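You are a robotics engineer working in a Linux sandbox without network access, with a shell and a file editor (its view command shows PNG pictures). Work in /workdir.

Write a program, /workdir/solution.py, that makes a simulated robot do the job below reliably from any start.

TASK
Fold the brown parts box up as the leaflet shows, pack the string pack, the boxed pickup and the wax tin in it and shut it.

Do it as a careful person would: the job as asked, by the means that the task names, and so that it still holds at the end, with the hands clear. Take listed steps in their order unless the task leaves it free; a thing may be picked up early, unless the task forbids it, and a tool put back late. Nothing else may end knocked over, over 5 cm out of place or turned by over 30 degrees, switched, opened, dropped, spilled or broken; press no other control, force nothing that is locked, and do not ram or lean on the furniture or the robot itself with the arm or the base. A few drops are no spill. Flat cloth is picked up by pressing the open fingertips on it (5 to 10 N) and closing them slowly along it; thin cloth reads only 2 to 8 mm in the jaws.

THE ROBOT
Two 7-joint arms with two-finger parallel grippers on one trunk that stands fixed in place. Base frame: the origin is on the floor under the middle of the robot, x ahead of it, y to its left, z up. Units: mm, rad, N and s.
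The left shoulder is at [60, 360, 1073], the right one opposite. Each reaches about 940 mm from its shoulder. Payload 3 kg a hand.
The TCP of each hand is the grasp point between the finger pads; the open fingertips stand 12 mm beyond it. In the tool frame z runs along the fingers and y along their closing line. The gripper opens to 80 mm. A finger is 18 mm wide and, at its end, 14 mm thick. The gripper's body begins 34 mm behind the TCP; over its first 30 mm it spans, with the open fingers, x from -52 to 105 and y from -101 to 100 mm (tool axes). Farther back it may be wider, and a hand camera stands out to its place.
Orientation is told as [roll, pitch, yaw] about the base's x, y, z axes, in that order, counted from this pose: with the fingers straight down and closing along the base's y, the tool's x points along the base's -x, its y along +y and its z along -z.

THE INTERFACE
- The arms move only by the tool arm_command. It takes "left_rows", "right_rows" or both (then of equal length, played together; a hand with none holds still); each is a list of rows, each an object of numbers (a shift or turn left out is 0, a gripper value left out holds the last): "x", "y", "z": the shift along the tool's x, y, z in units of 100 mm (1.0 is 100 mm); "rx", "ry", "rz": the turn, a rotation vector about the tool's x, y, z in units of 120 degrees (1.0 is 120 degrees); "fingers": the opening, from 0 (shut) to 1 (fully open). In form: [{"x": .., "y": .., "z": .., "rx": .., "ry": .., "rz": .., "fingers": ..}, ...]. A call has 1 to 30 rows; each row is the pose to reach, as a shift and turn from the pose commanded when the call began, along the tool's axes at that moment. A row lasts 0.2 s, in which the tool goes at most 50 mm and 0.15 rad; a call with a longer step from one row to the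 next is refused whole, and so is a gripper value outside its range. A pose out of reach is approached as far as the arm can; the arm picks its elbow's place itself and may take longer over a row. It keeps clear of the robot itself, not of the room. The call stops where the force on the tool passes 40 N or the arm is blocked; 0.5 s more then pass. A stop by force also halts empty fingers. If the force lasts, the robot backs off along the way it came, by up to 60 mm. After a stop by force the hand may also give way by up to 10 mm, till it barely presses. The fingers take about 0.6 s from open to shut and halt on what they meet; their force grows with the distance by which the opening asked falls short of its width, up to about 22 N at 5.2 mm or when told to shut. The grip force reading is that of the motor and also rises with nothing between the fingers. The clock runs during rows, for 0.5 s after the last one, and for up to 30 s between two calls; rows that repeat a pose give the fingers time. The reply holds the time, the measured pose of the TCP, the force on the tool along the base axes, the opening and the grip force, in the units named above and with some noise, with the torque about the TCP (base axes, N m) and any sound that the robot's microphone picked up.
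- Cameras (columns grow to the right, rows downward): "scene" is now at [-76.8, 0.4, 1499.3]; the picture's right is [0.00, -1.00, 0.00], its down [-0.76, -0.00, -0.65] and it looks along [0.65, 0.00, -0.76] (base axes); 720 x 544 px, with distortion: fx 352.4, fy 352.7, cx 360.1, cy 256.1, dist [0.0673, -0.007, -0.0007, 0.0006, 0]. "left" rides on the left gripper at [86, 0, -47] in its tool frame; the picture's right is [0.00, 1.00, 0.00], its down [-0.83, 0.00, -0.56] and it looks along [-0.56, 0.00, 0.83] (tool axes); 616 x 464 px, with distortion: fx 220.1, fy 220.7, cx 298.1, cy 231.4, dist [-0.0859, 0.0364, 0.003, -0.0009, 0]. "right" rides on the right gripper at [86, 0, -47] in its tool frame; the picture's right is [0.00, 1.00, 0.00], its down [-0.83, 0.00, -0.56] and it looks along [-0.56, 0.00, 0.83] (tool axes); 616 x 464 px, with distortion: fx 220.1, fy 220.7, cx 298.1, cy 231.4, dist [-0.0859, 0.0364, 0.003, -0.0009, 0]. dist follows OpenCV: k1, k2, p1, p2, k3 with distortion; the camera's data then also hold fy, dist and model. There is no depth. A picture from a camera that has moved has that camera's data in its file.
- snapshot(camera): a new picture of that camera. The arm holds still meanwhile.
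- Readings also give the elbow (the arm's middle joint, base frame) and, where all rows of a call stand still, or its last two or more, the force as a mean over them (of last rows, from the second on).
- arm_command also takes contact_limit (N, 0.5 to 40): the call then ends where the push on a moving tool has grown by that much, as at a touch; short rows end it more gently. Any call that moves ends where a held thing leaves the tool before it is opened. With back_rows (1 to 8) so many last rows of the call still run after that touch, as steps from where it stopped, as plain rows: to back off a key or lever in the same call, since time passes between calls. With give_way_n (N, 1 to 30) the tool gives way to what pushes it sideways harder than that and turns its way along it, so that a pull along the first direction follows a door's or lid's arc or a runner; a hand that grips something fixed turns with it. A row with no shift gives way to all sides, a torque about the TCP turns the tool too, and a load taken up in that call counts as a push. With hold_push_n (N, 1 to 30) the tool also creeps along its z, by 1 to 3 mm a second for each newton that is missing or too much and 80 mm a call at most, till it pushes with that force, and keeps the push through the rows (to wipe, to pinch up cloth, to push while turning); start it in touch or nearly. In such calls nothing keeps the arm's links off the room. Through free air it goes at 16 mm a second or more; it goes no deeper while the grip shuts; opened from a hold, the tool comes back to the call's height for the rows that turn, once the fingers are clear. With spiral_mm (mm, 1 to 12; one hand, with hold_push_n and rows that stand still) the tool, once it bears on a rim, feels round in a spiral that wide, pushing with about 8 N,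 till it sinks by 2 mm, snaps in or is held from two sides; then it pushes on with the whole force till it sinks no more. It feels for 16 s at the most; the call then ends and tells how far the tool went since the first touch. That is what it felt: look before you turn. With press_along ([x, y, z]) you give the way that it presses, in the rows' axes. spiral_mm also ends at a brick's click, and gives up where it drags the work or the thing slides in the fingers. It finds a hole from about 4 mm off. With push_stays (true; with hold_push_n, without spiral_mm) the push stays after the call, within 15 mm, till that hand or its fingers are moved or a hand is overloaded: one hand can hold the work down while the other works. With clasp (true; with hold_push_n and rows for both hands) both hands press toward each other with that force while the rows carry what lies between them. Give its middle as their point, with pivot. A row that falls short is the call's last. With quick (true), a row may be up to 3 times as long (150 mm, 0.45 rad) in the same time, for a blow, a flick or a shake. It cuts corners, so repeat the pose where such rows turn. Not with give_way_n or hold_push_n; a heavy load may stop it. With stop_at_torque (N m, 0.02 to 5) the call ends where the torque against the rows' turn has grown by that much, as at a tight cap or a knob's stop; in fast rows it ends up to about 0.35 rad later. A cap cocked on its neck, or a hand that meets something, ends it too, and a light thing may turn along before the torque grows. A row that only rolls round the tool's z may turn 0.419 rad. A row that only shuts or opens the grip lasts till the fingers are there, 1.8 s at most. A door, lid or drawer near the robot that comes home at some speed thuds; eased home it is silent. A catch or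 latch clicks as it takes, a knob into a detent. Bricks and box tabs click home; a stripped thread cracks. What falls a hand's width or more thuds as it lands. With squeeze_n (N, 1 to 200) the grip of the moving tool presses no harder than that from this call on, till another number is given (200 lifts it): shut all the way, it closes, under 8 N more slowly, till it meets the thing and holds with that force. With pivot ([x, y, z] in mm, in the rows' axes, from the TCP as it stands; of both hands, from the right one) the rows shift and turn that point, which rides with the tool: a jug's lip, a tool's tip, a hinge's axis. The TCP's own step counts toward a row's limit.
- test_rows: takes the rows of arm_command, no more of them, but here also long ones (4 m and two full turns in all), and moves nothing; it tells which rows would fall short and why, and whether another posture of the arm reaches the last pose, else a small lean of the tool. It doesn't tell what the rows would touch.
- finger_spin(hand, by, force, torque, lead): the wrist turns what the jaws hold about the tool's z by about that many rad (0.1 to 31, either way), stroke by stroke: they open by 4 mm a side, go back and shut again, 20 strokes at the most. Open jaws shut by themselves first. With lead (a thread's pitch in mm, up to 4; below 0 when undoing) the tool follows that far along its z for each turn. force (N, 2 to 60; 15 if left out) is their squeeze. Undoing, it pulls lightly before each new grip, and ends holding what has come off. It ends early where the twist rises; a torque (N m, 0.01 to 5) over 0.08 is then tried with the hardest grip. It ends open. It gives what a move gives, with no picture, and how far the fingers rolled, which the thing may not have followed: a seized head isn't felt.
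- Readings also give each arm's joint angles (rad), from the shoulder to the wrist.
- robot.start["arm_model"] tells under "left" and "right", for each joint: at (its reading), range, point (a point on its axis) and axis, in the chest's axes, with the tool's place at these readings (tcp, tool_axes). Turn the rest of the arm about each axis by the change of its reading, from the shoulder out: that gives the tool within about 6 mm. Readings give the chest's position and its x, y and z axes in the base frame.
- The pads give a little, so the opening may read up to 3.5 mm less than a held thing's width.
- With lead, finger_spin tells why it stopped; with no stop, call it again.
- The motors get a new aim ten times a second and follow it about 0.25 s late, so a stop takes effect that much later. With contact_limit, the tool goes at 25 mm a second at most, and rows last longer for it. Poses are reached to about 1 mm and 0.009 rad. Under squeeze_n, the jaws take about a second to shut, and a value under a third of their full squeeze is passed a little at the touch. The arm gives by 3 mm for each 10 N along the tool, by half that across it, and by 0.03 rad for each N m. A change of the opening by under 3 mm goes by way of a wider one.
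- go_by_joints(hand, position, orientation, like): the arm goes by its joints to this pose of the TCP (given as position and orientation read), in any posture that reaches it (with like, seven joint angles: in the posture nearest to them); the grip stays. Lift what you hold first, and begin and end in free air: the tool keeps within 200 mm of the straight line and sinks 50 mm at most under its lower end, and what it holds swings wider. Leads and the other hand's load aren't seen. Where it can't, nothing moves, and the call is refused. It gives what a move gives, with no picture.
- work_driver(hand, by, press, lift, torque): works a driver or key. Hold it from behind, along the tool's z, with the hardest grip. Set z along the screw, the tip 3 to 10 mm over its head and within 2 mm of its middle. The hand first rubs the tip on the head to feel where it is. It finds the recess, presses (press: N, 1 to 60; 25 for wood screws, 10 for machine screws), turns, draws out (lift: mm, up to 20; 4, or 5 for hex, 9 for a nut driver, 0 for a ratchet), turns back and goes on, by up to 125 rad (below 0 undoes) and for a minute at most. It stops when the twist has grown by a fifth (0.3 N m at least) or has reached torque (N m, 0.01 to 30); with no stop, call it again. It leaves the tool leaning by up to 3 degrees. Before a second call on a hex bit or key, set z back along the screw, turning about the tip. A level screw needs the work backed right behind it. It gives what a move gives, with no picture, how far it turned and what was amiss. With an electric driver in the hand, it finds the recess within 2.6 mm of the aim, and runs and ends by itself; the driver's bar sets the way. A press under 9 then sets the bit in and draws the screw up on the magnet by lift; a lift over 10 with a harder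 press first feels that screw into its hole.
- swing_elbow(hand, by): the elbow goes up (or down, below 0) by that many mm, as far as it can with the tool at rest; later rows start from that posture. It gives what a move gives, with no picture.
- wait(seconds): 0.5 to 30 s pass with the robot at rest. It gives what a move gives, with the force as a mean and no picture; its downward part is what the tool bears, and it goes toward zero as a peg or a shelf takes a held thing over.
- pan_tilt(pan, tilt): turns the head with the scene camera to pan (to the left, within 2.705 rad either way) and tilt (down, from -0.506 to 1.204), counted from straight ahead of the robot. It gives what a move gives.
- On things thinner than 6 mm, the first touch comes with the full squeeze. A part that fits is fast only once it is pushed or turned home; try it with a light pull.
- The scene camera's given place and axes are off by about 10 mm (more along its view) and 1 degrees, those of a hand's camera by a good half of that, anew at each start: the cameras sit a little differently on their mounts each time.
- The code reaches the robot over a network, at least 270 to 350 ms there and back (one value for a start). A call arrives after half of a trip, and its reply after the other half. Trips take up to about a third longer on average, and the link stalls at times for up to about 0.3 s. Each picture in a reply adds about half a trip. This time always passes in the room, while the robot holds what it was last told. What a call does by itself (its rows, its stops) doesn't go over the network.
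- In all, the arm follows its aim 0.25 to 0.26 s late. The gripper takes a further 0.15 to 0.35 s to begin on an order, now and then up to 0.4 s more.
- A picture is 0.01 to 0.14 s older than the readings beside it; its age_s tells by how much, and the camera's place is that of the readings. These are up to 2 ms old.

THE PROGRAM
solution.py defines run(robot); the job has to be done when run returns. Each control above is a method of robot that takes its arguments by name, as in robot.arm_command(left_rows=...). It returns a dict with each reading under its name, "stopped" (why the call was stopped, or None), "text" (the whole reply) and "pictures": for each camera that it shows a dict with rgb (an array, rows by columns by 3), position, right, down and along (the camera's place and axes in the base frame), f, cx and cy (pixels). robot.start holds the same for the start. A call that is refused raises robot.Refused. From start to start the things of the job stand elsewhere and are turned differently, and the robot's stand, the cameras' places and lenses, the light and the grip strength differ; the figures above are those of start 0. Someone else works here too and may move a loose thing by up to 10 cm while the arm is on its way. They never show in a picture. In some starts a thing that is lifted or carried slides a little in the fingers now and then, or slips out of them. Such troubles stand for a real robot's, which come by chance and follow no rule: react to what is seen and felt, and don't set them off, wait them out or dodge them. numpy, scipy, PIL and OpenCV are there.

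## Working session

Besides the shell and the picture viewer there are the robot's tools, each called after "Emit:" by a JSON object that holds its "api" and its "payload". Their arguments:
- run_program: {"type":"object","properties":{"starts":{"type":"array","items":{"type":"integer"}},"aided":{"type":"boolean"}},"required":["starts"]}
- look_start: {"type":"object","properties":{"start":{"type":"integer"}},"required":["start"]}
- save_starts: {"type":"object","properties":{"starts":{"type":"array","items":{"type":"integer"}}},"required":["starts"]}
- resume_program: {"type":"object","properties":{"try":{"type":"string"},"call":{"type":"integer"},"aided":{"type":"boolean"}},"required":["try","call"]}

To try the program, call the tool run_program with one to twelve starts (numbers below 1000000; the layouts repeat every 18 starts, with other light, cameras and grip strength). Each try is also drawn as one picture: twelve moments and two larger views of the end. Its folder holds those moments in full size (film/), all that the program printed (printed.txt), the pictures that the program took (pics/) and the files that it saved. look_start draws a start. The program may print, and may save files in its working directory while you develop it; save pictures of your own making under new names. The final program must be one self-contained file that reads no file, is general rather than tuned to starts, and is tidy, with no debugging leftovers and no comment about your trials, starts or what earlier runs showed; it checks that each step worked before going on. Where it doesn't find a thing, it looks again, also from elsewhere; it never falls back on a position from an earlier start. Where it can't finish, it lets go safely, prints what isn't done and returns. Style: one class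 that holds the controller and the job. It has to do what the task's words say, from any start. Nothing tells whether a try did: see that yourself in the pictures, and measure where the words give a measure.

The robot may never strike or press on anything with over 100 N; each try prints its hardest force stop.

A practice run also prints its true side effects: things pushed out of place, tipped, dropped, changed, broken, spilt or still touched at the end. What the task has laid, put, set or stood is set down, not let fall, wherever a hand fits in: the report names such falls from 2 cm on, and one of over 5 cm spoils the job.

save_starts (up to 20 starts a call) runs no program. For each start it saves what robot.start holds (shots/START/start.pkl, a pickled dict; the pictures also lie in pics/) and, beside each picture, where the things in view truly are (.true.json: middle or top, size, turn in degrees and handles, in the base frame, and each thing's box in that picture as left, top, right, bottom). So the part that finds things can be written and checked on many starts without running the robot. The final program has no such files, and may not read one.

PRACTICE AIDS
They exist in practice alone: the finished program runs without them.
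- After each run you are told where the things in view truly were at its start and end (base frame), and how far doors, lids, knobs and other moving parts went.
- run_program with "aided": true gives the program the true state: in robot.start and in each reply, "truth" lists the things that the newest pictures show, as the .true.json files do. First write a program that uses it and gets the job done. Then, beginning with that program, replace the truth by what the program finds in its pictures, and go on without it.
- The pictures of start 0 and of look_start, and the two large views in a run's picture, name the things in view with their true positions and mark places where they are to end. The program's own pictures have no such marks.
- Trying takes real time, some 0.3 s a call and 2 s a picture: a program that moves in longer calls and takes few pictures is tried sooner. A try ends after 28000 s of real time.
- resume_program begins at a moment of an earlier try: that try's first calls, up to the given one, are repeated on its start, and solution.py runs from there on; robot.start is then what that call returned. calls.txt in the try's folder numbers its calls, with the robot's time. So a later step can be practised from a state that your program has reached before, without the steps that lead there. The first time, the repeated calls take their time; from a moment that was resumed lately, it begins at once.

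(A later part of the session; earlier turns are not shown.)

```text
  File "solution.py", line 1564, in pack_wax_tin
    self.pack('wax tin')
    ~~~~~~~~~^^^^^^^^^^^
  File "solution.py", line 1552, in pack
    hand = self.fetch(item, into_box=its_turn)
  File "solution.py", line 1491, in fetch
    hand, (point, attitude, opening), square = self.close_in(item)
                                               ~~~~~~~~~~~~~^^^^^^
  File "solution.py", line 1295, in close_in
    hand, (point, attitude, _), _ = self.choose_grip(item, HANDS)
                                    ~~~~~~~~~~~~~~~~^^^^^^^^^^^^^
  File "solution.py", line 1280, in choose_grip
    depth = max(0, intrusion(around, *self.pose(point, attitude), opening) + 2.5)
                   ~~~~~~~~~^^^^^^^^^^^^^^^^^^^^^^^^^^^^^^^^^^^^^^^^^^^^^^
  File "solution.py", line 124, in intrusion
    return max(np.min(part, 0).max() for part in parts)
  File "solution.py", line 124, in <genexpr>
    return max(np.min(part, 0).max() for part in parts)
               ~~~~~~~~~~~~~~~~~~~^^
ValueError: zero-size array to reduction operation maximum which has no identity

start 6023: the program crashed; ended at 1185 s after 560 calls; force stops 0; side effects: none; picture: runs/091_start6023/film.png
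truly, at the start (base frame, mm): brown parts box middle [457.0, -107.0, 741.0], turned -11.0 degrees; string pack middle [637.0, 174.0, 748.0], turned 104.0 degrees; brown parts box inside top [458.0, -106.0, 743.0], turned -11.0 degrees; boxed pickup middle [709.0, -37.0, 750.0], turned 154.0 degrees; wax tin middle [678.0, -210.0, 749.0], turned -90.0 degrees; brown parts box lid flap middle [511.0, 161.0, 741.0], turned to 0.0 degrees (shut 90.0, open 0.0); brown parts box right front ear middle [542.0, -224.0, 741.0], turned to -0.0 degrees (shut 90.0, open 0.0); brown parts box right lid wing middle [588.0, 61.0, 741.0], turned to 0.0 degrees (shut 90.0, open 0.0); brown parts box lid middle [494.0, 76.0, 741.0], turned to -0.0 degrees (shut 90.0, open 0.0); brown parts box right side middle [562.0, -128.0, 741.0], turned to -0.0 degrees (shut 90.0, open 0.0); brown parts box wall top middle [433.0, -229.0, 741.0], turned to -0.0 degrees (shut 90.0, open 0.0); brown parts box front wall middle [439.0, -202.0, 741.0], turned to -0.0 degrees (shut 90.0, open 0.0); brown parts box inner wall middle [428.0, -256.0, 741.0], turned to -0.0 degrees (shut 90.0, open 0.0); brown parts box left lid wing middle [401.0, 98.0, 741.0], turned to 0.0 degrees (shut 90.0, open 0.0); brown parts box right back ear middle [580.0, -34.0, 741.0], turned to 0.0 degrees (shut 90.0, open 0.0); brown parts box back wall middle [476.0, -13.0, 741.0], turned to -0.0 degrees (shut 90.0, open 0.0)
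truly, at the end (base frame, mm): brown parts box middle [466.0, 32.0, 741.0], turned 11.0 degrees; string pack middle [423.0, 30.0, 751.0], turned 101.0 degrees; brown parts box inside top [465.0, 34.0, 743.0], turned 11.0 degrees; boxed pickup middle [484.0, 77.0, 753.0], turned -169.0 degrees; wax tin middle [678.0, -210.0, 749.0], turned -90.0 degrees; brown parts box lid flap middle [423.0, 254.0, 861.0], turned to 48.8 degrees (shut 90.0, open 0.0); brown parts box right lid wing middle [510.0, 204.0, 822.0], turned to 92.9 degrees (shut 90.0, open 0.0); brown parts box lid middle [434.0, 197.0, 805.0], turned to -0.6 degrees (shut 90.0, open 0.0); brown parts box left lid wing middle [360.0, 175.0, 822.0], turned to 90.2 degrees (shut 90.0, open 0.0); locating pin middle [696.0, 515.0, 762.0], turned 90.0 degrees; brown parts box back wall middle [448.0, 122.0, 755.0], turned to 33.8 degrees (shut 90.0, open 0.0); brown parts box right back ear middle [506.0, 109.0, 766.0], turned to 90.9 degrees (shut 90.0, open 0.0); pin block middle [718.0, 515.0, 749.0], turned -90.0 degrees; brown parts box left back ear middle [400.0, 88.0, 766.0], turned to 91.9 degrees (shut 90.0, open 0.0); brown parts box wall top middle [479.0, -35.0, 791.0], turned to 90.3 degrees (shut 90.0, open 0.0); brown parts box front wall middle [479.0, -39.0, 766.0], turned to 89.4 degrees (shut 90.0, open 0.0)
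truly, parts that move: brown parts box lid flap turns from 90 (shut) to 0 (open) degrees: 0 at the start, 0 to 90.3 on the way, 48.8 at the end; brown parts box right front ear turns from 90 (shut) to 0 (open) degrees: -0 at the start, -8.9 to 144.8 on the way, 89.6 at the end; brown parts box right lid wing turns from 90 (shut) to 0 (open) degrees: 0 at the start, 0 to 167.9 on the way, 92.9 at the end; brown parts box lid turns from 90 (shut) to 0 (open) degrees: -0 at the start, -0.6 to 1.7 on the way, -0.6 at the end; brown parts box right side turns from 90 (shut) to 0 (open) degrees: -0 at the start, -0 to 139.1 on the way, 89.3 at the end; brown parts box wall top turns from 90 (shut) to 0 (open) degrees: -0 at the start, -0.2 to 91.4 on the way, 90.3 at the end; brown parts box front wall turns from 90 (shut) to 0 (open) degrees: -0 at the start, -0.3 to 92.9 on the way, 89.4 at the end; brown parts box inner wall turns from 90 (shut) to 0 (open) degrees: -0 at the start, -0 to 124.4 on the way, 88.9 at the end
Traceback (most recent call last):
  File "solution.py", line 1754, in run
    BoxPacker(robot).do_job()
    ~~~~~~~~~~~~~~~~~~~~~~~^^
  File "solution.py", line 1741, in do_job
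    while steps and self.attempt(steps[0]):
                    ~~~~~~~~~~~~^^^^^^^^^^
  File "solution.py", line 1722, in attempt
    step()
    ~~~~^^
  File "solution.py", line 1564, in pack_wax_tin
    self.pack('wax tin')
    ~~~~~~~~~^^^^^^^^^^^
  File "solution.py", line 1552, in pack
    hand = self.fetch(item, into_box=its_turn)
  File "solution.py", line 1491, in fetch
    hand, (point, attitude, opening), square = self.close_in(item)
                                               ~~~~~~~~~~~~~^^^^^^
  File "solution.py", line 1295, in close_in
    hand, (point, attitude, _), _ = self.choose_grip(item, HANDS)
                                    ~~~~~~~~~~~~~~~~^^^^^^^^^^^^^
  File "solution.py", line 1280, in choose_grip
    depth = max(0, intrusion(around, *self.pose(point, attitude), opening) + 2.5)
                   ~~~~~~~~~^^^^^^^^^^^^^^^^^^^^^^^^^^^^^^^^^^^^^^^^^^^^^^
  File "solution.py", line 124, in intrusion
    return max(np.min(part, 0).max() for part in parts)
  File "solution.py", line 124, in <genexpr>
    return max(np.min(part, 0).max() for part in parts)
               ~~~~~~~~~~~~~~~~~~~^^
ValueError: zero-size array to reduction operation maximum which has no identity
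```

```bash
cd /workdir && cat src/p0_head.py src/p1_motion.py
```

```text
"""Folds the brown parts box, packs three things into it and shuts it.

Points are given in the box frame unless said otherwise: origin on the table under the middle of the
box floor, u across the blank (away from the robot), v along it towards the lid, z up; mm and degrees.
A hand's attitude is (yaw, lean towards u, lean towards v); its point is the middle of its fingertips.
"""
from contextlib import suppress
from itertools import combinations, product

import cv2
import numpy as np
from scipy.spatial import ConvexHull, cKDTree
from scipy.spatial.transform import Rotation


def vec(*values):
    return np.array(values, float)


def sin(angle):
    return np.sin(np.radians(angle))


def cos(angle):
    return np.cos(np.radians(angle))


def turn(rotation_vector):
    return cv2.Rodrigues(np.radians(np.asarray(rotation_vector, float)))[0]


def wrap(angle, middle=0.0, period=360.0):
    return (angle - middle + period / 2) % period - period / 2 + middle


def mirrored(half):
    return half + [(-u, v) for u, v in reversed(half)]


UP = vec(0, 0, 1)
ACROSS = vec(1, 0, 0)
ALONG = vec(0, 1, 0)
HANDS = {'left': 1, 'right': -1}
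SIDES = {'near': -1, 'far': 1}
FINGERS_DOWN = np.diag([-1.0, 1.0, -1.0])
TIP = 12.4            # fingertips beyond the TCP
FINGER_WIDE = 8.5     # half the width of a fingertip
FINGER_THICK = 13.5
PALM = 46.0           # underside of the gripper's body behind the fingertips
# Corners of the underside of the gripper's body, from the fingertips along the tool's axes.
BODY = vec(*[(x, y * side, -PALM) for x, y in ((-52, 25), (-31, 101), (31, 101), (105, 25)) for side in (-1, 1)])
CARD = 3.0            # thickness
BENCH_HEIGHT = 740.0  # first guess, refined by sight and touch
CELL = 2.5            # grid of the table maps
FIXED = {('box', key): 1e-3 for key in ('x', 'y', 'yaw')}  # keeps the box in place during a fit

# Panel: parent, direction from its crease to its free edge, place of the crease that way, flat outline.
# The floor can rock on its back edge till the back wall lies on the table.
PANELS = {
    'floor': ('table', ALONG, 71.8, mirrored([(81.5, -71.7), (81.5, 71.8)])),
    'front wall': ('floor', -ALONG, 71.7, mirrored([(83, -71.7), (83, -120.5)])),
    'wall top': ('front wall', -ALONG, 120.5, mirrored([(83, -120.5), (83, -127.4)])),
    'inner wall': ('wall top', -ALONG, 127.4, mirrored([(79, -127.4), (76, -174)])),
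    'back wall': ('floor', ALONG, 71.8, mirrored([(83, 71.8), (83, 120.7)])),
    'lid': ('back wall', ALONG, 120.7, mirrored([(78.5, 120.7), (78.5, 253.5)])),
    'flap': ('lid', ALONG, 253.5, mirrored([(73, 253.5), (60.5, 294)])),
}
for _side, _sign in SIDES.items():
    for _name, _parent, _way, _crease, _outline in (
            ('side', 'floor', _sign * ACROSS, 81.5, [(81.5, -68.3), (131, -68.3), (131, 68.3), (81.5, 68.3)]),
            ('front ear', _side + ' side', -ALONG, 68.3,
             [(84.5, -68.3), (84.5, -127.5), (119, -127.5), (129, -107), (129, -68.3)]),
            ('back ear', _side + ' side', ALONG, 68.3,
             [(84.5, 68.3), (84.5, 125.5), (119, 125.5), (129, 105), (129, 68.3)]),
            ('wing', 'lid', _sign * ACROSS, 77, [(77, 126), (88, 130), (103, 145), (118, 172), (118, 232), (77, 247)]),
            ('tab', 'inner wall', -ALONG, 174, [(26, -174), (28, -177), (61, -177), (63, -174)])):
        PANELS[f'{_side} {_name}'] = (_parent, _way, _crease, [(_sign * u, v) for u, v in _outline])

# How the open box can rest once its tray is locked.
OPEN_SHAPES = [{'rocked': rocked, 'back wall': back, 'lid': lid}
               for rocked, back, lid in ((0, 33, 0), (0, 10, 0), (0, 48, 36), (90, 33, 0))]

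# Item: length, width, height.
ITEMS = {'string pack': (92, 54, 17), 'boxed pickup': (80, 46, 21), 'wax tin': (50, 50, 19)}
# Item in the box: its turn, where it is set down, where it ends.
BERTHS = {'string pack': (90, (-20, 6), (-43, 6)), 'boxed pickup': (0, (30, 13), (30, 40)),
          'wax tin': (-55, (28, -21), (28, -21))}
# Ways in which an item can come to lie when it falls: pitch about its width, roll about its length.
STANCES = ([(pitch, 0) for pitch in (0, -20, 20, -45, 45, -65, 65, 90)]
           + [(0, roll) for roll in (1, -25, 25, -55, 55, 90)])
STEEP = 35  # beyond this roll an item is not gripped but tipped over


def is_round(item):
    return ITEMS[item][0] == ITEMS[item][1]


def tool_axes(attitude):
    yaw, towards_u, towards_v = attitude
    return turn([-towards_v, towards_u, 0]) @ turn(yaw * UP) @ FINGERS_DOWN


def attitude_of(axes, hand):
    back = -axes[:, 2]
    level = max(np.hypot(*back[:2]), 1e-9)
    lean = np.degrees(np.arctan2(level, back[2])) * back[:2] / level
    upright = turn([-lean[1], lean[0], 0]).T @ axes @ FINGERS_DOWN
    return vec(wrap(np.degrees(np.arctan2(upright[1, 0], upright[0, 0])), -60 * HANDS[hand]), *lean)


def corner(attitude, way, opening=0):
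    """Offset from the middle of the fingertips to their part that lies farthest along `way`."""
    x, y, _ = tool_axes(attitude).T
    return (x * FINGER_WIDE * np.clip(20 * x @ way, -1, 1)
            + y * (FINGER_THICK + opening / 2) * np.clip(20 * y @ way, -1, 1))


def intrusion(points, position, axes, opening):
    """How deep the worst of some base-frame points lies in a hand or its jaws; below 0 if all are clear."""
    x, y, z = ((points - position) @ axes).T
    y, back = np.abs(y), TIP - z
    parts = ((32 - np.abs(x), 101 - y, back - PALM), (x + 52, 105 - x, 28 - y, back - PALM),
             (FINGER_WIDE - np.abs(x), opening / 2 + FINGER_THICK + back / 4 - y, back))
    return max(np.min(part, 0).max() for part in parts)


def tray_tilt(state):
    return max(0, min(state['rocked'], state['back wall']))


class BoxPacker:
    def __init__(self, robot):
        self.robot = robot
        self.arms = robot.start['arm_model']
        self.reply = robot.start
        self.clicks = 0
        self.rolled_before = False
        self.folders_tried = []
        self.failed_grips = []
        self.overview = None
        self.table_points = []
        self.packed = set()
        self.fallen = {}
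        self.aim = {}
        self.bench_colour = {}
        self.state = {'table': BENCH_HEIGHT, 'rocked': 0.0, 'edge bias': 0.0}
        self.state.update({panel: 0.0 for panel in PANELS})
        self.state.update({(camera, i): 0.0 for camera in (*HANDS, 'scene') for i in range(6)})
        self.state.update(dict.fromkeys(product(('box', *ITEMS), ('x', 'y', 'z', 'yaw', 'pitch', 'roll')), 0.0))
        for hand in HANDS:
            self.sync(hand)

    # ---------------------------------------------------------------- frames and readings

    def frame(self, thing='box', state=None):
        """Origin and axes of a thing in the base frame."""
        state = state or self.state
        origin = vec(state[thing, 'x'], state[thing, 'y'], state['table'] + state[thing, 'z'])
        return origin, turn(state[thing, 'yaw'] * UP)

    def to_box(self, base_points):
        origin, axes = self.frame()
        return (base_points - origin) @ axes

    def pose(self, point, attitude):
        """TCP position and axes in the base frame."""
        origin, axes = self.frame()
        tool = axes @ tool_axes(attitude)
        return origin + axes @ point - TIP * tool[:, 2], tool

    def measured(self, hand):
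        axes = Rotation.from_euler('xyz', self.reply[hand + '_orientation']).as_matrix() @ FINGERS_DOWN
        return vec(*self.reply[hand + '_position']), axes

    def tip(self, hand):
        position, axes = self.measured(hand)
        return self.to_box(position + TIP * axes[:, 2])

    def aimed_tip(self, hand):
        position, axes = self.aim[hand]
        return self.to_box(position + TIP * axes[:, 2])

    def attitude(self, hand):
        return attitude_of(self.frame()[1].T @ self.aim[hand][1], hand)

    def force(self, hand):
        return self.frame()[1].T @ self.reply[hand + '_contact_force']

    def opening(self, hand):
        return self.reply[hand + '_grip_width']

    def hand_poses(self):
        return [(*self.measured(hand), self.opening(hand)) for hand in HANDS]

    def sync(self, hand):
        """Takes the aim from the readings, allowing for what the arm gives under load."""
        position, axes = self.measured(hand)
        load = axes.T @ self.reply[hand + '_contact_force']
        self.aim[hand] = position - axes @ (load * [0.15, 0.15, 0.3]), axes

    # ---------------------------------------------------------------- arm model

    def forward(self, hand, joints):
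        arm = self.arms[hand]
        rotation, shift = np.array(self.reply['chest axes']).T, vec(*self.reply['chest position'])
        points, axes = [], []
        for axis, point, change in zip(np.array(arm['axis']), np.array(arm['point']), joints - arm['at']):
            points.append(rotation @ point + shift)
            axes.append(rotation @ axis)
            joint = turn(np.degrees(change) * axis)
            shift = shift + rotation @ (point - joint @ point)
            rotation = rotation @ joint
        position = rotation @ arm['tcp'] + shift
        jacobian = np.r_[np.cross(axes, position - points).T / 300, np.transpose(axes)]
        return position, rotation @ np.transpose(arm['tool_axes']), jacobian

    def inverse(self, hand, position, axes, elbow=0.4):
        """Joint angles for a pose with the elbow held outwards, and whether they reach it with ease."""
        joints = vec(0, 0.3, elbow, 2.1, 0, 0.8, 0)
        begin, begin_axes, _ = self.forward(hand, joints)
        first, last = attitude_of(begin_axes, hand), attitude_of(axes, hand)
        for part in np.minimum(np.arange(20) / 10, 1):
            now, now_axes, jacobian = self.forward(hand, joints)
            jacobian[:, 2] = 0
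            twist = Rotation.from_matrix(tool_axes(first + (last - first) * part) @ now_axes.T).as_rotvec()
            error = np.r_[(begin + (position - begin) * part - now) / 300, twist]
            joints += jacobian.T @ np.linalg.solve(jacobian @ jacobian.T + 1e-3 * np.eye(6), error)
        return joints, np.linalg.norm(error) < 0.005 and self.joint_room(hand, joints) > 0.09 and joints[3] > 0.7

    def can_reach(self, hand, point, attitude):
        return self.inverse(hand, *self.pose(point, attitude))[1]

    def joint_room(self, hand, joints):
        low, high = np.transpose(self.arms[hand]['range'])
        return np.minimum(joints - low, high - joints).min()

    def settle_elbow(self, hand, elbow):
        position, axes = self.aim[hand]
        joints, fine = self.inverse(hand, position, axes, elbow)
        if not fine or np.abs(joints - self.reply[hand + '_joint angles']).max() < 0.3:
            return
        orientation = Rotation.from_matrix(axes @ FINGERS_DOWN).as_euler('xyz')
        try:
            self.reply = self.robot.go_by_joints(hand=hand, position=position.tolist(),
                                                 orientation=orientation.tolist(), like=joints.tolist())
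        except self.robot.Refused:
            return
        if self.reply['stopped']:
            self.sync(hand)
            raise RuntimeError(self.reply['stopped'])

    # ---------------------------------------------------------------- moves

    def play(self, hand, poses, press_along=None, hard=False, **options):
        """Sends [(position, axes, opening), ...]. Returns whether a touch ended it early.

        The robot's own stop by force is a trouble, unless the work is hard and may well set it off.
        """
        while poses:
            rows = self.rows(hand, poses[:30])
            count = len(rows)
            if press_along is not None:
                options['press_along'] = (self.aim[hand][1].T @ self.frame()[1] @ press_along).tolist()
            self.reply = self.robot.arm_command(**{f'{hand}_rows': rows}, **options)
            stopped, text = self.reply['stopped'] or '', self.reply['text']
            self.clicks += sum(line.count('click') for line in text.splitlines() if 'heard' in line)
            short = 'out of reach' in text
            self.aim[hand] = poses[count - 1][:2]
            if stopped or short or 'hold_push_n' in options:
                self.sync(hand)
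            if 'held thing left' in stopped:
                count = int(np.argmin([np.linalg.norm(pose[0] - self.aim[hand][0]) for pose in poses[:count]]))
            elif 'changed by as much' in stopped or hard and 'passed its limit' in stopped:
                return True
            elif stopped or short:
                raise RuntimeError(stopped or 'a pose is out of reach')
            poses = poses[count:]
        return False

    def rows(self, hand, poses):
        start, start_axes = self.aim[hand]
        rows = []
        for position, axes, opening in poses:
            twist = Rotation.from_matrix(start_axes.T @ axes).as_rotvec(degrees=True)
            if np.linalg.norm(twist) > 115:
                break
            values = np.r_[start_axes.T @ (position - start) / 100, twist / 120]
            rows.append(dict(zip(('x', 'y', 'z', 'rx', 'ry', 'rz'), values.tolist())))
            if opening is not None:
                rows[-1]['fingers'] = float(np.clip(opening / 80, 0, 1))
        return rows

    def move(self, hand, *waypoints, grip=None, step=45, rest=0, **options):
        """Moves through waypoints: each a point or (point, attitude) or (point, attitude, opening)."""
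        point, attitude, poses = self.aimed_tip(hand), self.attitude(hand), []
        for waypoint in waypoints:
            waypoint = waypoint if isinstance(waypoint, tuple) else (waypoint,)
            shift = waypoint[0] - point
            swing = waypoint[1] - attitude if len(waypoint) > 1 else 0 * attitude
            new_grip = waypoint[2] if len(waypoint) > 2 else grip
            grip = new_grip if grip is None else grip
            angle = abs(swing[0]) + np.linalg.norm(swing[1:])
            count = max(1, int(np.ceil(max(np.linalg.norm(shift) / step, angle / 8))))
            for part in np.arange(1, count + 1) / count:
                opening = None if grip is None else grip + (new_grip - grip) * part
                poses.append((*self.pose(point + shift * part, attitude + swing * part), opening))
            point, attitude, grip = point + shift, attitude + swing, new_grip
        return self.play(hand, poses + poses[-1:] * rest, **options)

    def move_both(self, left, right):
        """Moves both hands in step through waypoints that lie close together."""
        left, right = ([(*self.pose(*waypoint[:2]), None) for waypoint in path] for path in (left, right))
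        self.play('left', left, right_rows=self.rows('right', right))
        self.aim['right'] = right[-1][:2]

    def shift(self, hand, by, **options):
        return self.move(hand, self.aimed_tip(hand) + by, **options)

    def stay(self, hand, rows, **options):
        return self.shift(hand, 0 * UP, rest=rows, **options)

    def move_exactly(self, hand, point, attitude=None, **options):
        """Moves, then takes out the error that the arm was left with."""
        attitude = self.attitude(hand) if attitude is None else attitude
        if self.move(hand, (point, attitude), rest=1, **options):
            raise RuntimeError('something is in the way')
        self.aim[hand] = self.measured(hand)
        self.move(hand, (point, attitude), rest=1)

    def hover(self, hand, point, attitude, height=110, grip=0, elbow=0.4):
        """Goes up, then across to above a point."""
        rise = height - self.aimed_tip(hand)[2]
        if rise > 2:
            self.shift(hand, rise * UP)
        self.move(hand, (vec(point[0], point[1], height), attitude), grip=grip, rest=1)
        self.settle_elbow(hand, elbow)
        self.aim[hand] = self.measured(hand)

    def reach(self, hand, point, attitude, **options):
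        """Goes over a point and feels its way down to it."""
        self.hover(hand, point, attitude, **options)
        self.move_exactly(hand, point, contact_limit=8, step=5)

    def parking_spot(self, hand):
        out = max(400, 345 + HANDS[hand] * self.state['box', 'y'])
        return self.to_box(vec(450, out * HANDS[hand], self.state['table'] + 200))

    def rise(self, hand, by, **options):
        """Lifts a hand. Once it is above the work, the other arm may keep it from going higher."""
        try:
            self.shift(hand, by * UP, **options)
        except RuntimeError:
            if self.tip(hand)[2] < 65:
                raise

    def park(self, hand, yaw=None, grip=0, feeling=False):
        """Takes a hand out to its own side, where it can turn freely."""
        spot = self.parking_spot(hand)
        self.rise(hand, max(0, 120 - self.aimed_tip(hand)[2]))
        halfway = (spot + self.aimed_tip(hand)) / 2
        if feeling and self.move(hand, halfway, contact_limit=8, step=10):
            raise RuntimeError('something is in the way')
        self.move(hand, halfway, (spot, (self.attitude(hand)[0] if yaw is None else yaw, 0, 0)), grip=grip)
        self.settle_elbow(hand, 0.4)

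    def touch(self, hand, lowest, force=3):
        """Lowers the hand till it meets something, and tells where."""
        point = self.aimed_tip(hand)
        if not self.move(hand, vec(point[0], point[1], lowest), contact_limit=force, step=2):
            raise RuntimeError('nothing was felt under the fingers')
        return self.tip(hand)

    def unwind(self, hand):
        """Frees an arm that has run into its stops: shoulder and elbow lift the hand, then it takes a new posture."""
        joints, poses = vec(*self.reply[hand + '_joint angles']), []
        self.aim[hand] = self.forward(hand, joints)[:2]
        for _ in range(int(230 - self.tip(hand)[2]) // 10):
            change = np.linalg.pinv(self.forward(hand, joints)[2][:3, :4]) @ UP * 10 / 300
            joints[:4] += change * min(1, 0.12 / np.abs(change).sum())
            poses.append((*self.forward(hand, joints)[:2], None))
        with suppress(RuntimeError):
            self.play(hand, poses)
        if self.tip(hand)[2] > 130:
            self.aim[hand] = self.pose(self.parking_spot(hand), (0, 0, 0))
            self.settle_elbow(hand, 0.4)
        self.sync(hand)

    def let_go(self, hand):
        self.sync(hand)
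        if self.opening(hand) > 0.5 and self.reply[hand + '_gripper_force'] > 4:
            self.stay(hand, 5, grip=self.opening(hand) + 10, squeeze_n=200)
        self.rise(hand, 15, step=5)
```

```bash
cd /workdir && cat src/p2_vision.py
```

```text
    # ---------------------------------------------------------------- seeing

    def solids(self, thing, state):
        """Corners (base frame) of the convex solids that make up the box or an item."""
        origin, axes = self.frame(thing, state)
        if thing in ITEMS:
            length, width, height = ITEMS[thing]
            ring = [(-1, -1), (1, -1), (1, 1), (-1, 1)]
            if is_round(thing):
                ring = [(cos(a), sin(a)) for a in range(0, 360, 20)]
            axes = axes @ turn(state[thing, 'roll'] * ACROSS) @ turn(state[thing, 'pitch'] * ALONG)
            corners = vec(*[(a * length, b * width, z) for a, b in ring for z in (-height, height)]) / 2
            return [corners @ axes.T + origin + UP * height / 2]
        angles = {**state, 'floor': -tray_tilt(state)}
        placed, solids = {'table': (origin, axes)}, []
        for name, (parent, way, crease, outline) in PANELS.items():
            origin, axes = placed[parent]
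            hinge = way * crease + UP * CARD / 2
            fold = turn(vec(way[1], -way[0], 0) * angles[name])
            placed[name] = origin, axes = origin + axes @ (hinge - fold @ hinge), axes @ fold
            solids.append(vec(*[(u, v, z) for u, v in outline for z in (0, CARD)]) @ axes.T + origin)
        return solids

    def camera(self, view, state):
        """Place and axes of a picture's camera, corrected for how it sits on its mount."""
        error = vec(*[state[view['camera'], i] for i in range(6)])
        axes = np.transpose([view['right'], view['down'], view['along']])
        return view['position'] + axes @ error[:3], axes @ turn(error[3:])

    def on_table(self, eye, points, state):
        """Where the lines of sight through points meet the table's plane."""
        rays = points - eye
        return eye + rays * (state['table'] - eye[2]) / np.minimum(rays[..., 2:], -1e-3)

    def pixels(self, view, points):
        eye, axes = self.camera(view, self.state)
        rays = (points - eye) @ axes
        x, y = (rays[..., i] / np.maximum(rays[..., 2], 1e-3) for i in (0, 1))
        k1, k2, p1, p2, k3 = view.get('dist', np.zeros(5))
        r2 = np.minimum(x * x + y * y, 4)
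        radial = 1 + r2 * (k1 + r2 * (k2 + r2 * k3))
        column = view['cx'] + view['f'] * (x * radial + 2 * p1 * x * y + p2 * (r2 + 2 * x * x))
        row = view['cy'] + view.get('fy', view['f']) * (y * radial + p1 * (r2 + 2 * y * y) + 2 * p2 * x * y)
        return np.where(r2[..., None] < 4, np.stack([column, row], -1), -99).astype(np.float32)

    def sample(self, view, image, points):
        """Values of an image at a 2D array of base-frame points; NaN outside the picture."""
        return cv2.remap(image.astype(np.float32), self.pixels(view, points), None, cv2.INTER_LINEAR,
                         borderValue=(np.nan,) * 4)

    def grid(self, middle, reach):
        steps = np.arange(-reach, reach + 1, CELL)
        x, y = np.meshgrid(middle[0] + steps, middle[1] + steps)
        return np.stack([x, y, np.full_like(x, self.state['table'])], -1)

    def picture(self, camera):
        view = dict(self.robot.snapshot(camera=camera)['pictures'][camera], camera=camera)
        view['hands'] = self.hand_poses()
        red, green, blue = np.moveaxis(np.log(view['rgb'].astype(np.float32) + 6), -1, 0)
        view['colour'] = np.stack([red - green, green - blue, (red + green + blue) / 3], -1)
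        if camera not in self.bench_colour:
            middle = self.frame()[0] if camera in HANDS else vec(620, 100)
            seen = self.sample(view, view['colour'], self.grid(middle, 330)[::3, ::3]).reshape(-1, 3)
            seen = seen[np.isfinite(seen[:, 0])]
            hue = seen[:, 0] + seen[:, 1]
            colour = np.median(seen[hue < np.percentile(hue, 93) - 0.25], 0)
            self.bench_colour[camera] = np.median(seen[np.abs(seen - colour)[:, :2].max(1) < 0.06], 0) * [1, 1, 0]
        view['colour'] -= self.bench_colour[camera]
        return view

    def likeness(self, view, thing):
        """How much each pixel has the colour of a thing, from 0 to 1."""
        if thing not in view:
            red, yellow, light = np.moveaxis(view['colour'], -1, 0)
            if thing == 'box':
                value = np.minimum((red + yellow - 0.21) / 0.2, (0.42 - red) / 0.1)
                value = np.minimum(value, (red + 0.02) / 0.1)
            elif thing == 'string pack':
                value = (red - np.interp(light, (4.5, 4.9), (0.42, 0.31))) / 0.12
            elif thing == 'wax tin':
                value = (np.minimum(yellow, 0) - red) / np.interp(light, (4.5, 5), (0.21, 0.11)) - 1
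            elif view['camera'] in HANDS:
                # Close up, the pickup's glossy black may flare, but it keeps a purplish tinge.
                purple, darkness = cv2.GaussianBlur(red - yellow, (0, 0), 1.3), np.percentile(light, 60) - light
                value = (purple - np.interp(darkness, (-0.1, 0.5), (0.075, 0.04))) / 0.06
                value = np.minimum(value, (0.25 - np.abs(red + yellow)) / 0.15)
            else:
                around = cv2.morphologyEx(cv2.medianBlur(light.copy(), 5), cv2.MORPH_OPEN, np.ones((6, 6)))
                around = cv2.morphologyEx(around, cv2.MORPH_CLOSE, np.ones((61, 61)))
                value = np.minimum((around - light - 0.6) / 0.4, (0.22 - np.abs(red + yellow)) / 0.2)
                value = np.minimum(value, (red + 0.2) / 0.1)
            view[thing] = np.clip(value + 0.5, 0, 1)
        return view[thing]

    def cover(self, thing, view, state, grid):
        """The cells of a table map that a thing hides from a camera."""
        eye = self.camera(view, state)[0]
        mask = np.zeros(grid.shape[:2], np.uint8)
        for solid in self.solids(thing, state):
            cells = (self.on_table(eye, solid, state) - grid[0, 0])[:, :2] / CELL
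            cv2.fillConvexPoly(mask, cv2.convexHull((16 * cells.clip(-999, 999)).astype(np.int32)), 1, shift=4)
        return mask

    def evidence(self, thing, view, grid):
        """A table map from 1 for a thing's colour to -1 for any other, with an item's lettering filled in."""
        evidence = np.nan_to_num(2 * self.sample(view, self.likeness(view, thing), grid) - 1)
        if thing in ITEMS:
            hidden = self.hidden(view, grid.reshape(-1, 3)).reshape(evidence.shape)
            evidence[hidden] = -1
            evidence = cv2.morphologyEx(cv2.GaussianBlur(evidence, (3, 3), 0.7), cv2.MORPH_CLOSE,
                                        cv2.getStructuringElement(cv2.MORPH_ELLIPSE, (17, 17)))
            evidence[hidden] = 0
        return evidence

    def search(self, thing, view, middle, reach, yaws):
        """Puts a thing where its colour fills its outline best, within reach of a base-frame point."""
        size = 400 if thing == 'box' else 90
        grid, patch = self.grid(middle, reach + size), self.grid(middle, size)
        evidence = self.evidence(thing, view, grid)
        best = (-np.inf,)
        for yaw in yaws:
            place = {(thing, 'x'): middle[0], (thing, 'y'): middle[1], (thing, 'yaw'): yaw}
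            inside = self.cover(thing, view, {**self.state, **place}, patch)
            rim = cv2.dilate(inside, np.ones((11, 11), np.uint8)) - inside
            template = (inside / inside.sum() - rim / rim.sum()).astype(np.float32)
            _, score, _, cell = cv2.minMaxLoc(cv2.matchTemplate(evidence, template, cv2.TM_CCORR))
            best = max(best, (score / 2, *(middle[:2] + CELL * vec(*cell) - reach), yaw))
        self.state.update(zip([(thing, 'x'), (thing, 'y'), (thing, 'yaw')], best[1:]))
        return best[0]

    def scan(self, view, panels):
        """Tries each named crease through its range, so that a fold that failed is noticed."""
        grid = self.grid(self.frame()[0], 400)
        evidence = self.evidence('box', view, grid)
        for panel in panels:
            expected = self.state[panel]
            angles = np.r_[expected, np.arange(0, 120, 6)]
            scores = [(evidence * self.cover('box', view, {**self.state, panel: a}, grid)).sum() for a in angles]
            self.state[panel] = angles[np.argmax(scores - 0.8 * np.abs(angles - expected))]

    def hidden(self, view, points):
        """Which base-frame points lie behind a hand in a picture."""
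        eye = self.camera(view, self.state)[0]
        samples = eye + (points - eye)[:, None] * np.linspace(0.2, 1, 40)[:, None] ** 2
        blocked = np.zeros(len(points), bool)
        for position, axes, opening in view['hands']:
            x, y, z = np.moveaxis((samples - position) @ axes, -1, 0)
            x, outside, back = np.abs(x), np.abs(y) - opening / 2, TIP - z
            fingers = (x < 15) & (outside > -4) & (outside < 18 + 0.35 * back) & (back > -4) & (back < 50)
            body = (x < 38) & (np.abs(y) < 105) & (back > 42) & (back < 250)
            blocked |= (fingers | body).any(1)
        return blocked

    def edges(self, thing, view, span):
        """Pairs points on a thing's expected outline with where its colour ends, up to span pixels away."""
        eye, axes = self.camera(view, self.state)
        solids = self.solids(thing, self.state)
        corners = np.concatenate(solids)
        flat = self.on_table(eye, corners, self.state)
        ends, parts, hulls, first = [], [], [], 0
        for solid in solids:
            shadow = flat[first:first + len(solid), :2].astype(np.float32)
            hull = first + cv2.convexHull(shadow, returnPoints=False)[:, 0]
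            hulls.append(np.c_[hull, np.roll(hull, -1)])
            first += len(solid)
            for pair in hulls[-1]:
                count = int(min(np.linalg.norm(flat[pair[0]] - flat[pair[1]]) / 4, 60))
                ends += [pair] * count
                parts += list((np.arange(count) + 0.5) / max(count, 1))

        def outward(pairs):
            normal = np.cross(flat[pairs[:, 1]] - flat[pairs[:, 0]], UP)
            return normal / np.maximum(np.linalg.norm(normal, axis=1, keepdims=True), 1e-9)

        ends, parts = np.array(ends), np.array(parts)[:, None]
        points, normals = flat[ends[:, 0]] * (1 - parts) + flat[ends[:, 1]] * parts, outward(ends)
        at, beside, onward = (self.pixels(view, points + d) for d in (0, normals, np.cross(UP, normals)))
        (ax, ay), (bx, by) = (beside - at).T, (onward - at).T
        scale = np.maximum(np.abs(ax * by - ay * bx) / np.maximum(np.hypot(bx, by), 1e-6), 0.05)
        keep = ~self.hidden(view, corners[ends[:, 0]] * (1 - parts) + corners[ends[:, 1]] * parts)
        for gap in (0.2, 1.5, 3):
            probes = points + normals * gap / scale[:, None]
            for hull in hulls:
                keep &= (((probes[:, None] - flat[hull[:, 0]]) * outward(hull)).sum(-1) > 0).any(1)
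        offsets = np.arange(-span - 2.75, span + 3, 0.5)
        lines = points[:, None] + (normals / scale[:, None])[:, None] * offsets[:, None]
        profile = self.sample(view, self.likeness(view, thing), lines)
        keep &= np.isfinite(profile).all(1)
        sums = np.lib.stride_tricks.sliding_window_view(np.nan_to_num(profile), 6, axis=1).sum(-1)
        within, beyond = sums[:, :-6], sums[:, 6:]
        middles = offsets[6:-5] - 0.25
        pick = np.arange(len(points)), np.argmax(within - beyond - 0.05 * np.abs(middles), 1)
        found = keep & ((within - beyond)[pick] > 3.5)
        offset = middles[pick[1]] + ((within + beyond)[pick] - 6) / 2
        rays = (points + normals * (offset / scale)[:, None] - eye) @ axes
        return dict(view=view, ends=ends[found], parts=parts[found], rays=rays[found],
                    normals=(normals * scale[:, None])[found], expected=keep.sum())

    def misfit(self, thing, matches, state):
        """Distances in pixels between matched outline points and the edges that were seen."""
        corners = np.concatenate(self.solids(thing, state))
        errors = []
        for match in matches:
            eye, axes = self.camera(match['view'], state)
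            ends = self.on_table(eye, corners, state)[match['ends']]
            model = ends[:, 0] * (1 - match['parts']) + ends[:, 1] * match['parts']
            seen = self.on_table(eye, eye + match['rays'] @ axes.T, state)
            errors.append(((seen - model) * match['normals']).sum(1) - state['edge bias'])
        return np.concatenate(errors)

    def fit(self, thing, views, freedom, spans=(9, 6, 4, 3)):
        """Adjusts a thing's place, and the values in {key: spread}, till its outline lies on the edges seen.

        Returns the share of the outline that was found in its place.
        """
        freedom = {(thing, 'x'): 15, (thing, 'y'): 15, (thing, 'yaw'): 6, 'edge bias': 0.3, **freedom}
        keys, spread = list(freedom), vec(*freedom.values())
        self.state['edge bias'] = 0.0
        prior, change = vec(*[self.state[key] for key in keys]), np.zeros(len(keys))
        for span in spans:
            matches = [self.edges(thing, view, span) for view in views]
            error = self.misfit(thing, matches, self.state)
            if len(error) < 10:
                return 0.0
            slopes = np.transpose([self.misfit(thing, matches, {**self.state, key: self.state[key] + size / 100})
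                                   - error for key, size in freedom.items()]) * 100
            for tolerance in (span / 2, span / 3, span / 5):
                weight = 0.5 / (1 + (error / tolerance) ** 2) ** 2
                step = -np.linalg.solve((slopes.T * weight) @ slopes + np.eye(len(keys)),
                                        (slopes.T * weight) @ error + change)
                change, error = change + step, error + slopes @ step
            self.state.update(zip(keys, prior + spread * change))
        return (np.abs(error) < 1.5).sum() / sum(match['expected'] for match in matches)

    def look(self, hand, expected=None, shapes=()):
        """Finds the box anew with a hand's camera and measures the creases in {panel: expected angle}.

        If the box does not look as expected, it is searched for in that shape and in the other shapes given.
        """
        view = self.picture(hand)
        before = {**self.state, **(expected or {})}
        results = []
        for shape in ({}, {}, *shapes):
            self.state = {**before, **shape}
            if results:
                self.search('box', view, self.frame()[0], 150, before['box', 'yaw'] + np.arange(-48, 49, 3))
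            self.scan(view, expected or ())
            freedom = {panel: 2 for panel in PANELS if self.state[panel] > 5}
            results.append((self.fit('box', [view], {**freedom, **dict.fromkeys(expected or (), 8)}), self.state))
            if results[-1][0] > (0.9 if shapes else 0.65):
                break
        share, self.state = max(results, key=lambda result: result[0])
        if share < 0.4:
            self.state = before
            raise RuntimeError('the box is not seen where it should be')
        return view

    def inspect_box(self):
        """Measures from high above every crease that can still move."""
        self.hover('left', (-60, 50), (0, 0, 0), 320, grip=80)
        if not self.is_locked():
            self.look('left', {panel: self.state[panel] for panel in PANELS if not panel.endswith(('floor', 'tab'))})
        elif self.state['back wall'] < 60:
            creases = 'rocked', 'back wall', 'lid', 'flap', 'near wing', 'far wing'
            self.look('left', {key: self.state[key] for key in creases}, OPEN_SHAPES)
        self.park('left')

    def find_blank(self):
        for pan in (0, 0.4, -0.4):
            self.reply = self.robot.pan_tilt(pan=pan, tilt=0.86)
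            self.reply = self.robot.wait(seconds=0.5)
            view = self.picture('scene')
            self.search('box', view, vec(560, 0), 450, np.arange(-180, 180, 4))
            if self.fit('box', [view], {}) > 0.4:
                return view
        raise RuntimeError('the flat blank is not in sight')

    def learn_bench_colour(self, views):
        """Corrects each camera's colour of the table by what it shows right around the box."""
        grid, around = self.grid(self.frame()[0], 400), {}
        for view in views:
            distance = CELL * cv2.distanceTransform(1 - self.cover('box', view, self.state, grid), cv2.DIST_L2, 3)
            seen = self.sample(view, view['colour'], grid)[(distance > 15) & (distance < 50)]
            around.setdefault(view['camera'], []).extend(seen)
        errors = {camera: np.nanmedian(seen, 0) * [1, 1, 0] for camera, seen in around.items()}
        for camera, error in errors.items():
            self.bench_colour[camera] += error
        for view in views:
            view['colour'] -= errors[view['camera']]
            view.pop('box', None)

    def view_from(self, hand, spot, height, yaw=0, lean=0):
        """A picture from above a base-frame spot, or from as near to it as the arm gets."""
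        tool = tool_axes((yaw, lean * cos(yaw), lean * sin(yaw)))
        shoulder = vec(*self.arms[hand]['point'][0][:2], self.state['table'] + height)
        spot = vec(*spot[:2], shoulder[2])
        for _ in range(15):
            if self.inverse(hand, spot, tool)[1]:
                break
            spot += 0.04 * (shoulder - spot) * np.sign(np.linalg.norm(spot - shoulder) - 500)
        self.hover(hand, self.to_box(spot), attitude_of(self.frame()[1].T @ tool, hand), height, grip=80)
        return self.picture(hand)

    def survey(self):
        """Finds the flat blank, and from it the table's height and how the cameras sit on their mounts."""
        for hand in HANDS:
            self.park(hand, 0, grip=80)
        self.find_blank()
        self.clear_hands()
        views = []
        for hand, side in HANDS.items():
            for offset, height, yaw, lean in (((20, 60 * side), 280, 0, 22), ((0, 50 * side), 170, -85 * side, 0),
                                              ((0, 0), 110, -150 * side, 0), ((-30, 0), 80, 0, 0)):
                origin, axes = self.frame()
                views.append(self.view_from(hand, origin + axes @ (50 * ALONG) + vec(*offset, 0), height, yaw, lean))
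                if lean:
                    self.search('box', views[-1], origin, 150, self.state['box', 'yaw'] + np.arange(-48, 49, 2))
            if hand == 'left':
                self.move(hand, (vec(0, 30, 25), (0, -6, 0)))
                self.state['table'] += (self.touch(hand, -20) + corner((0, -6, 0), -UP))[2] - CARD
                self.let_go(hand)
            self.park(hand, 0)
        mounts = {(hand, i): spread for hand in HANDS for i, spread in enumerate((5, 5, 12, 0.7, 0.7, 0.7))}
        self.fit('box', views, mounts, spans=(18, 14, 10, 6))
        self.learn_bench_colour(views)
        self.fit('box', views, mounts, spans=(10, 6, 4, 3))
        shares = [self.fit('box', [view], FIXED, spans=(3,)) for view in views]
        self.log(f'survey {np.round(shares, 2).tolist()} {self.state["table"]:.2f}')  #DEV
        if min(shares) < 0.45:
            self.state.update(dict.fromkeys(mounts, 0.0))
            self.bench_colour.clear()
            raise RuntimeError('the pictures of the blank do not agree')
        head = {('scene', i): spread for i, spread in enumerate((10, 10, 25, 1, 1, 1))}
        views = [self.picture('scene')]
        self.learn_bench_colour(views)
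        self.fit('box', views, {**FIXED, **head}, spans=(16, 12, 8, 5, 3))
        self.look_over_table()
```

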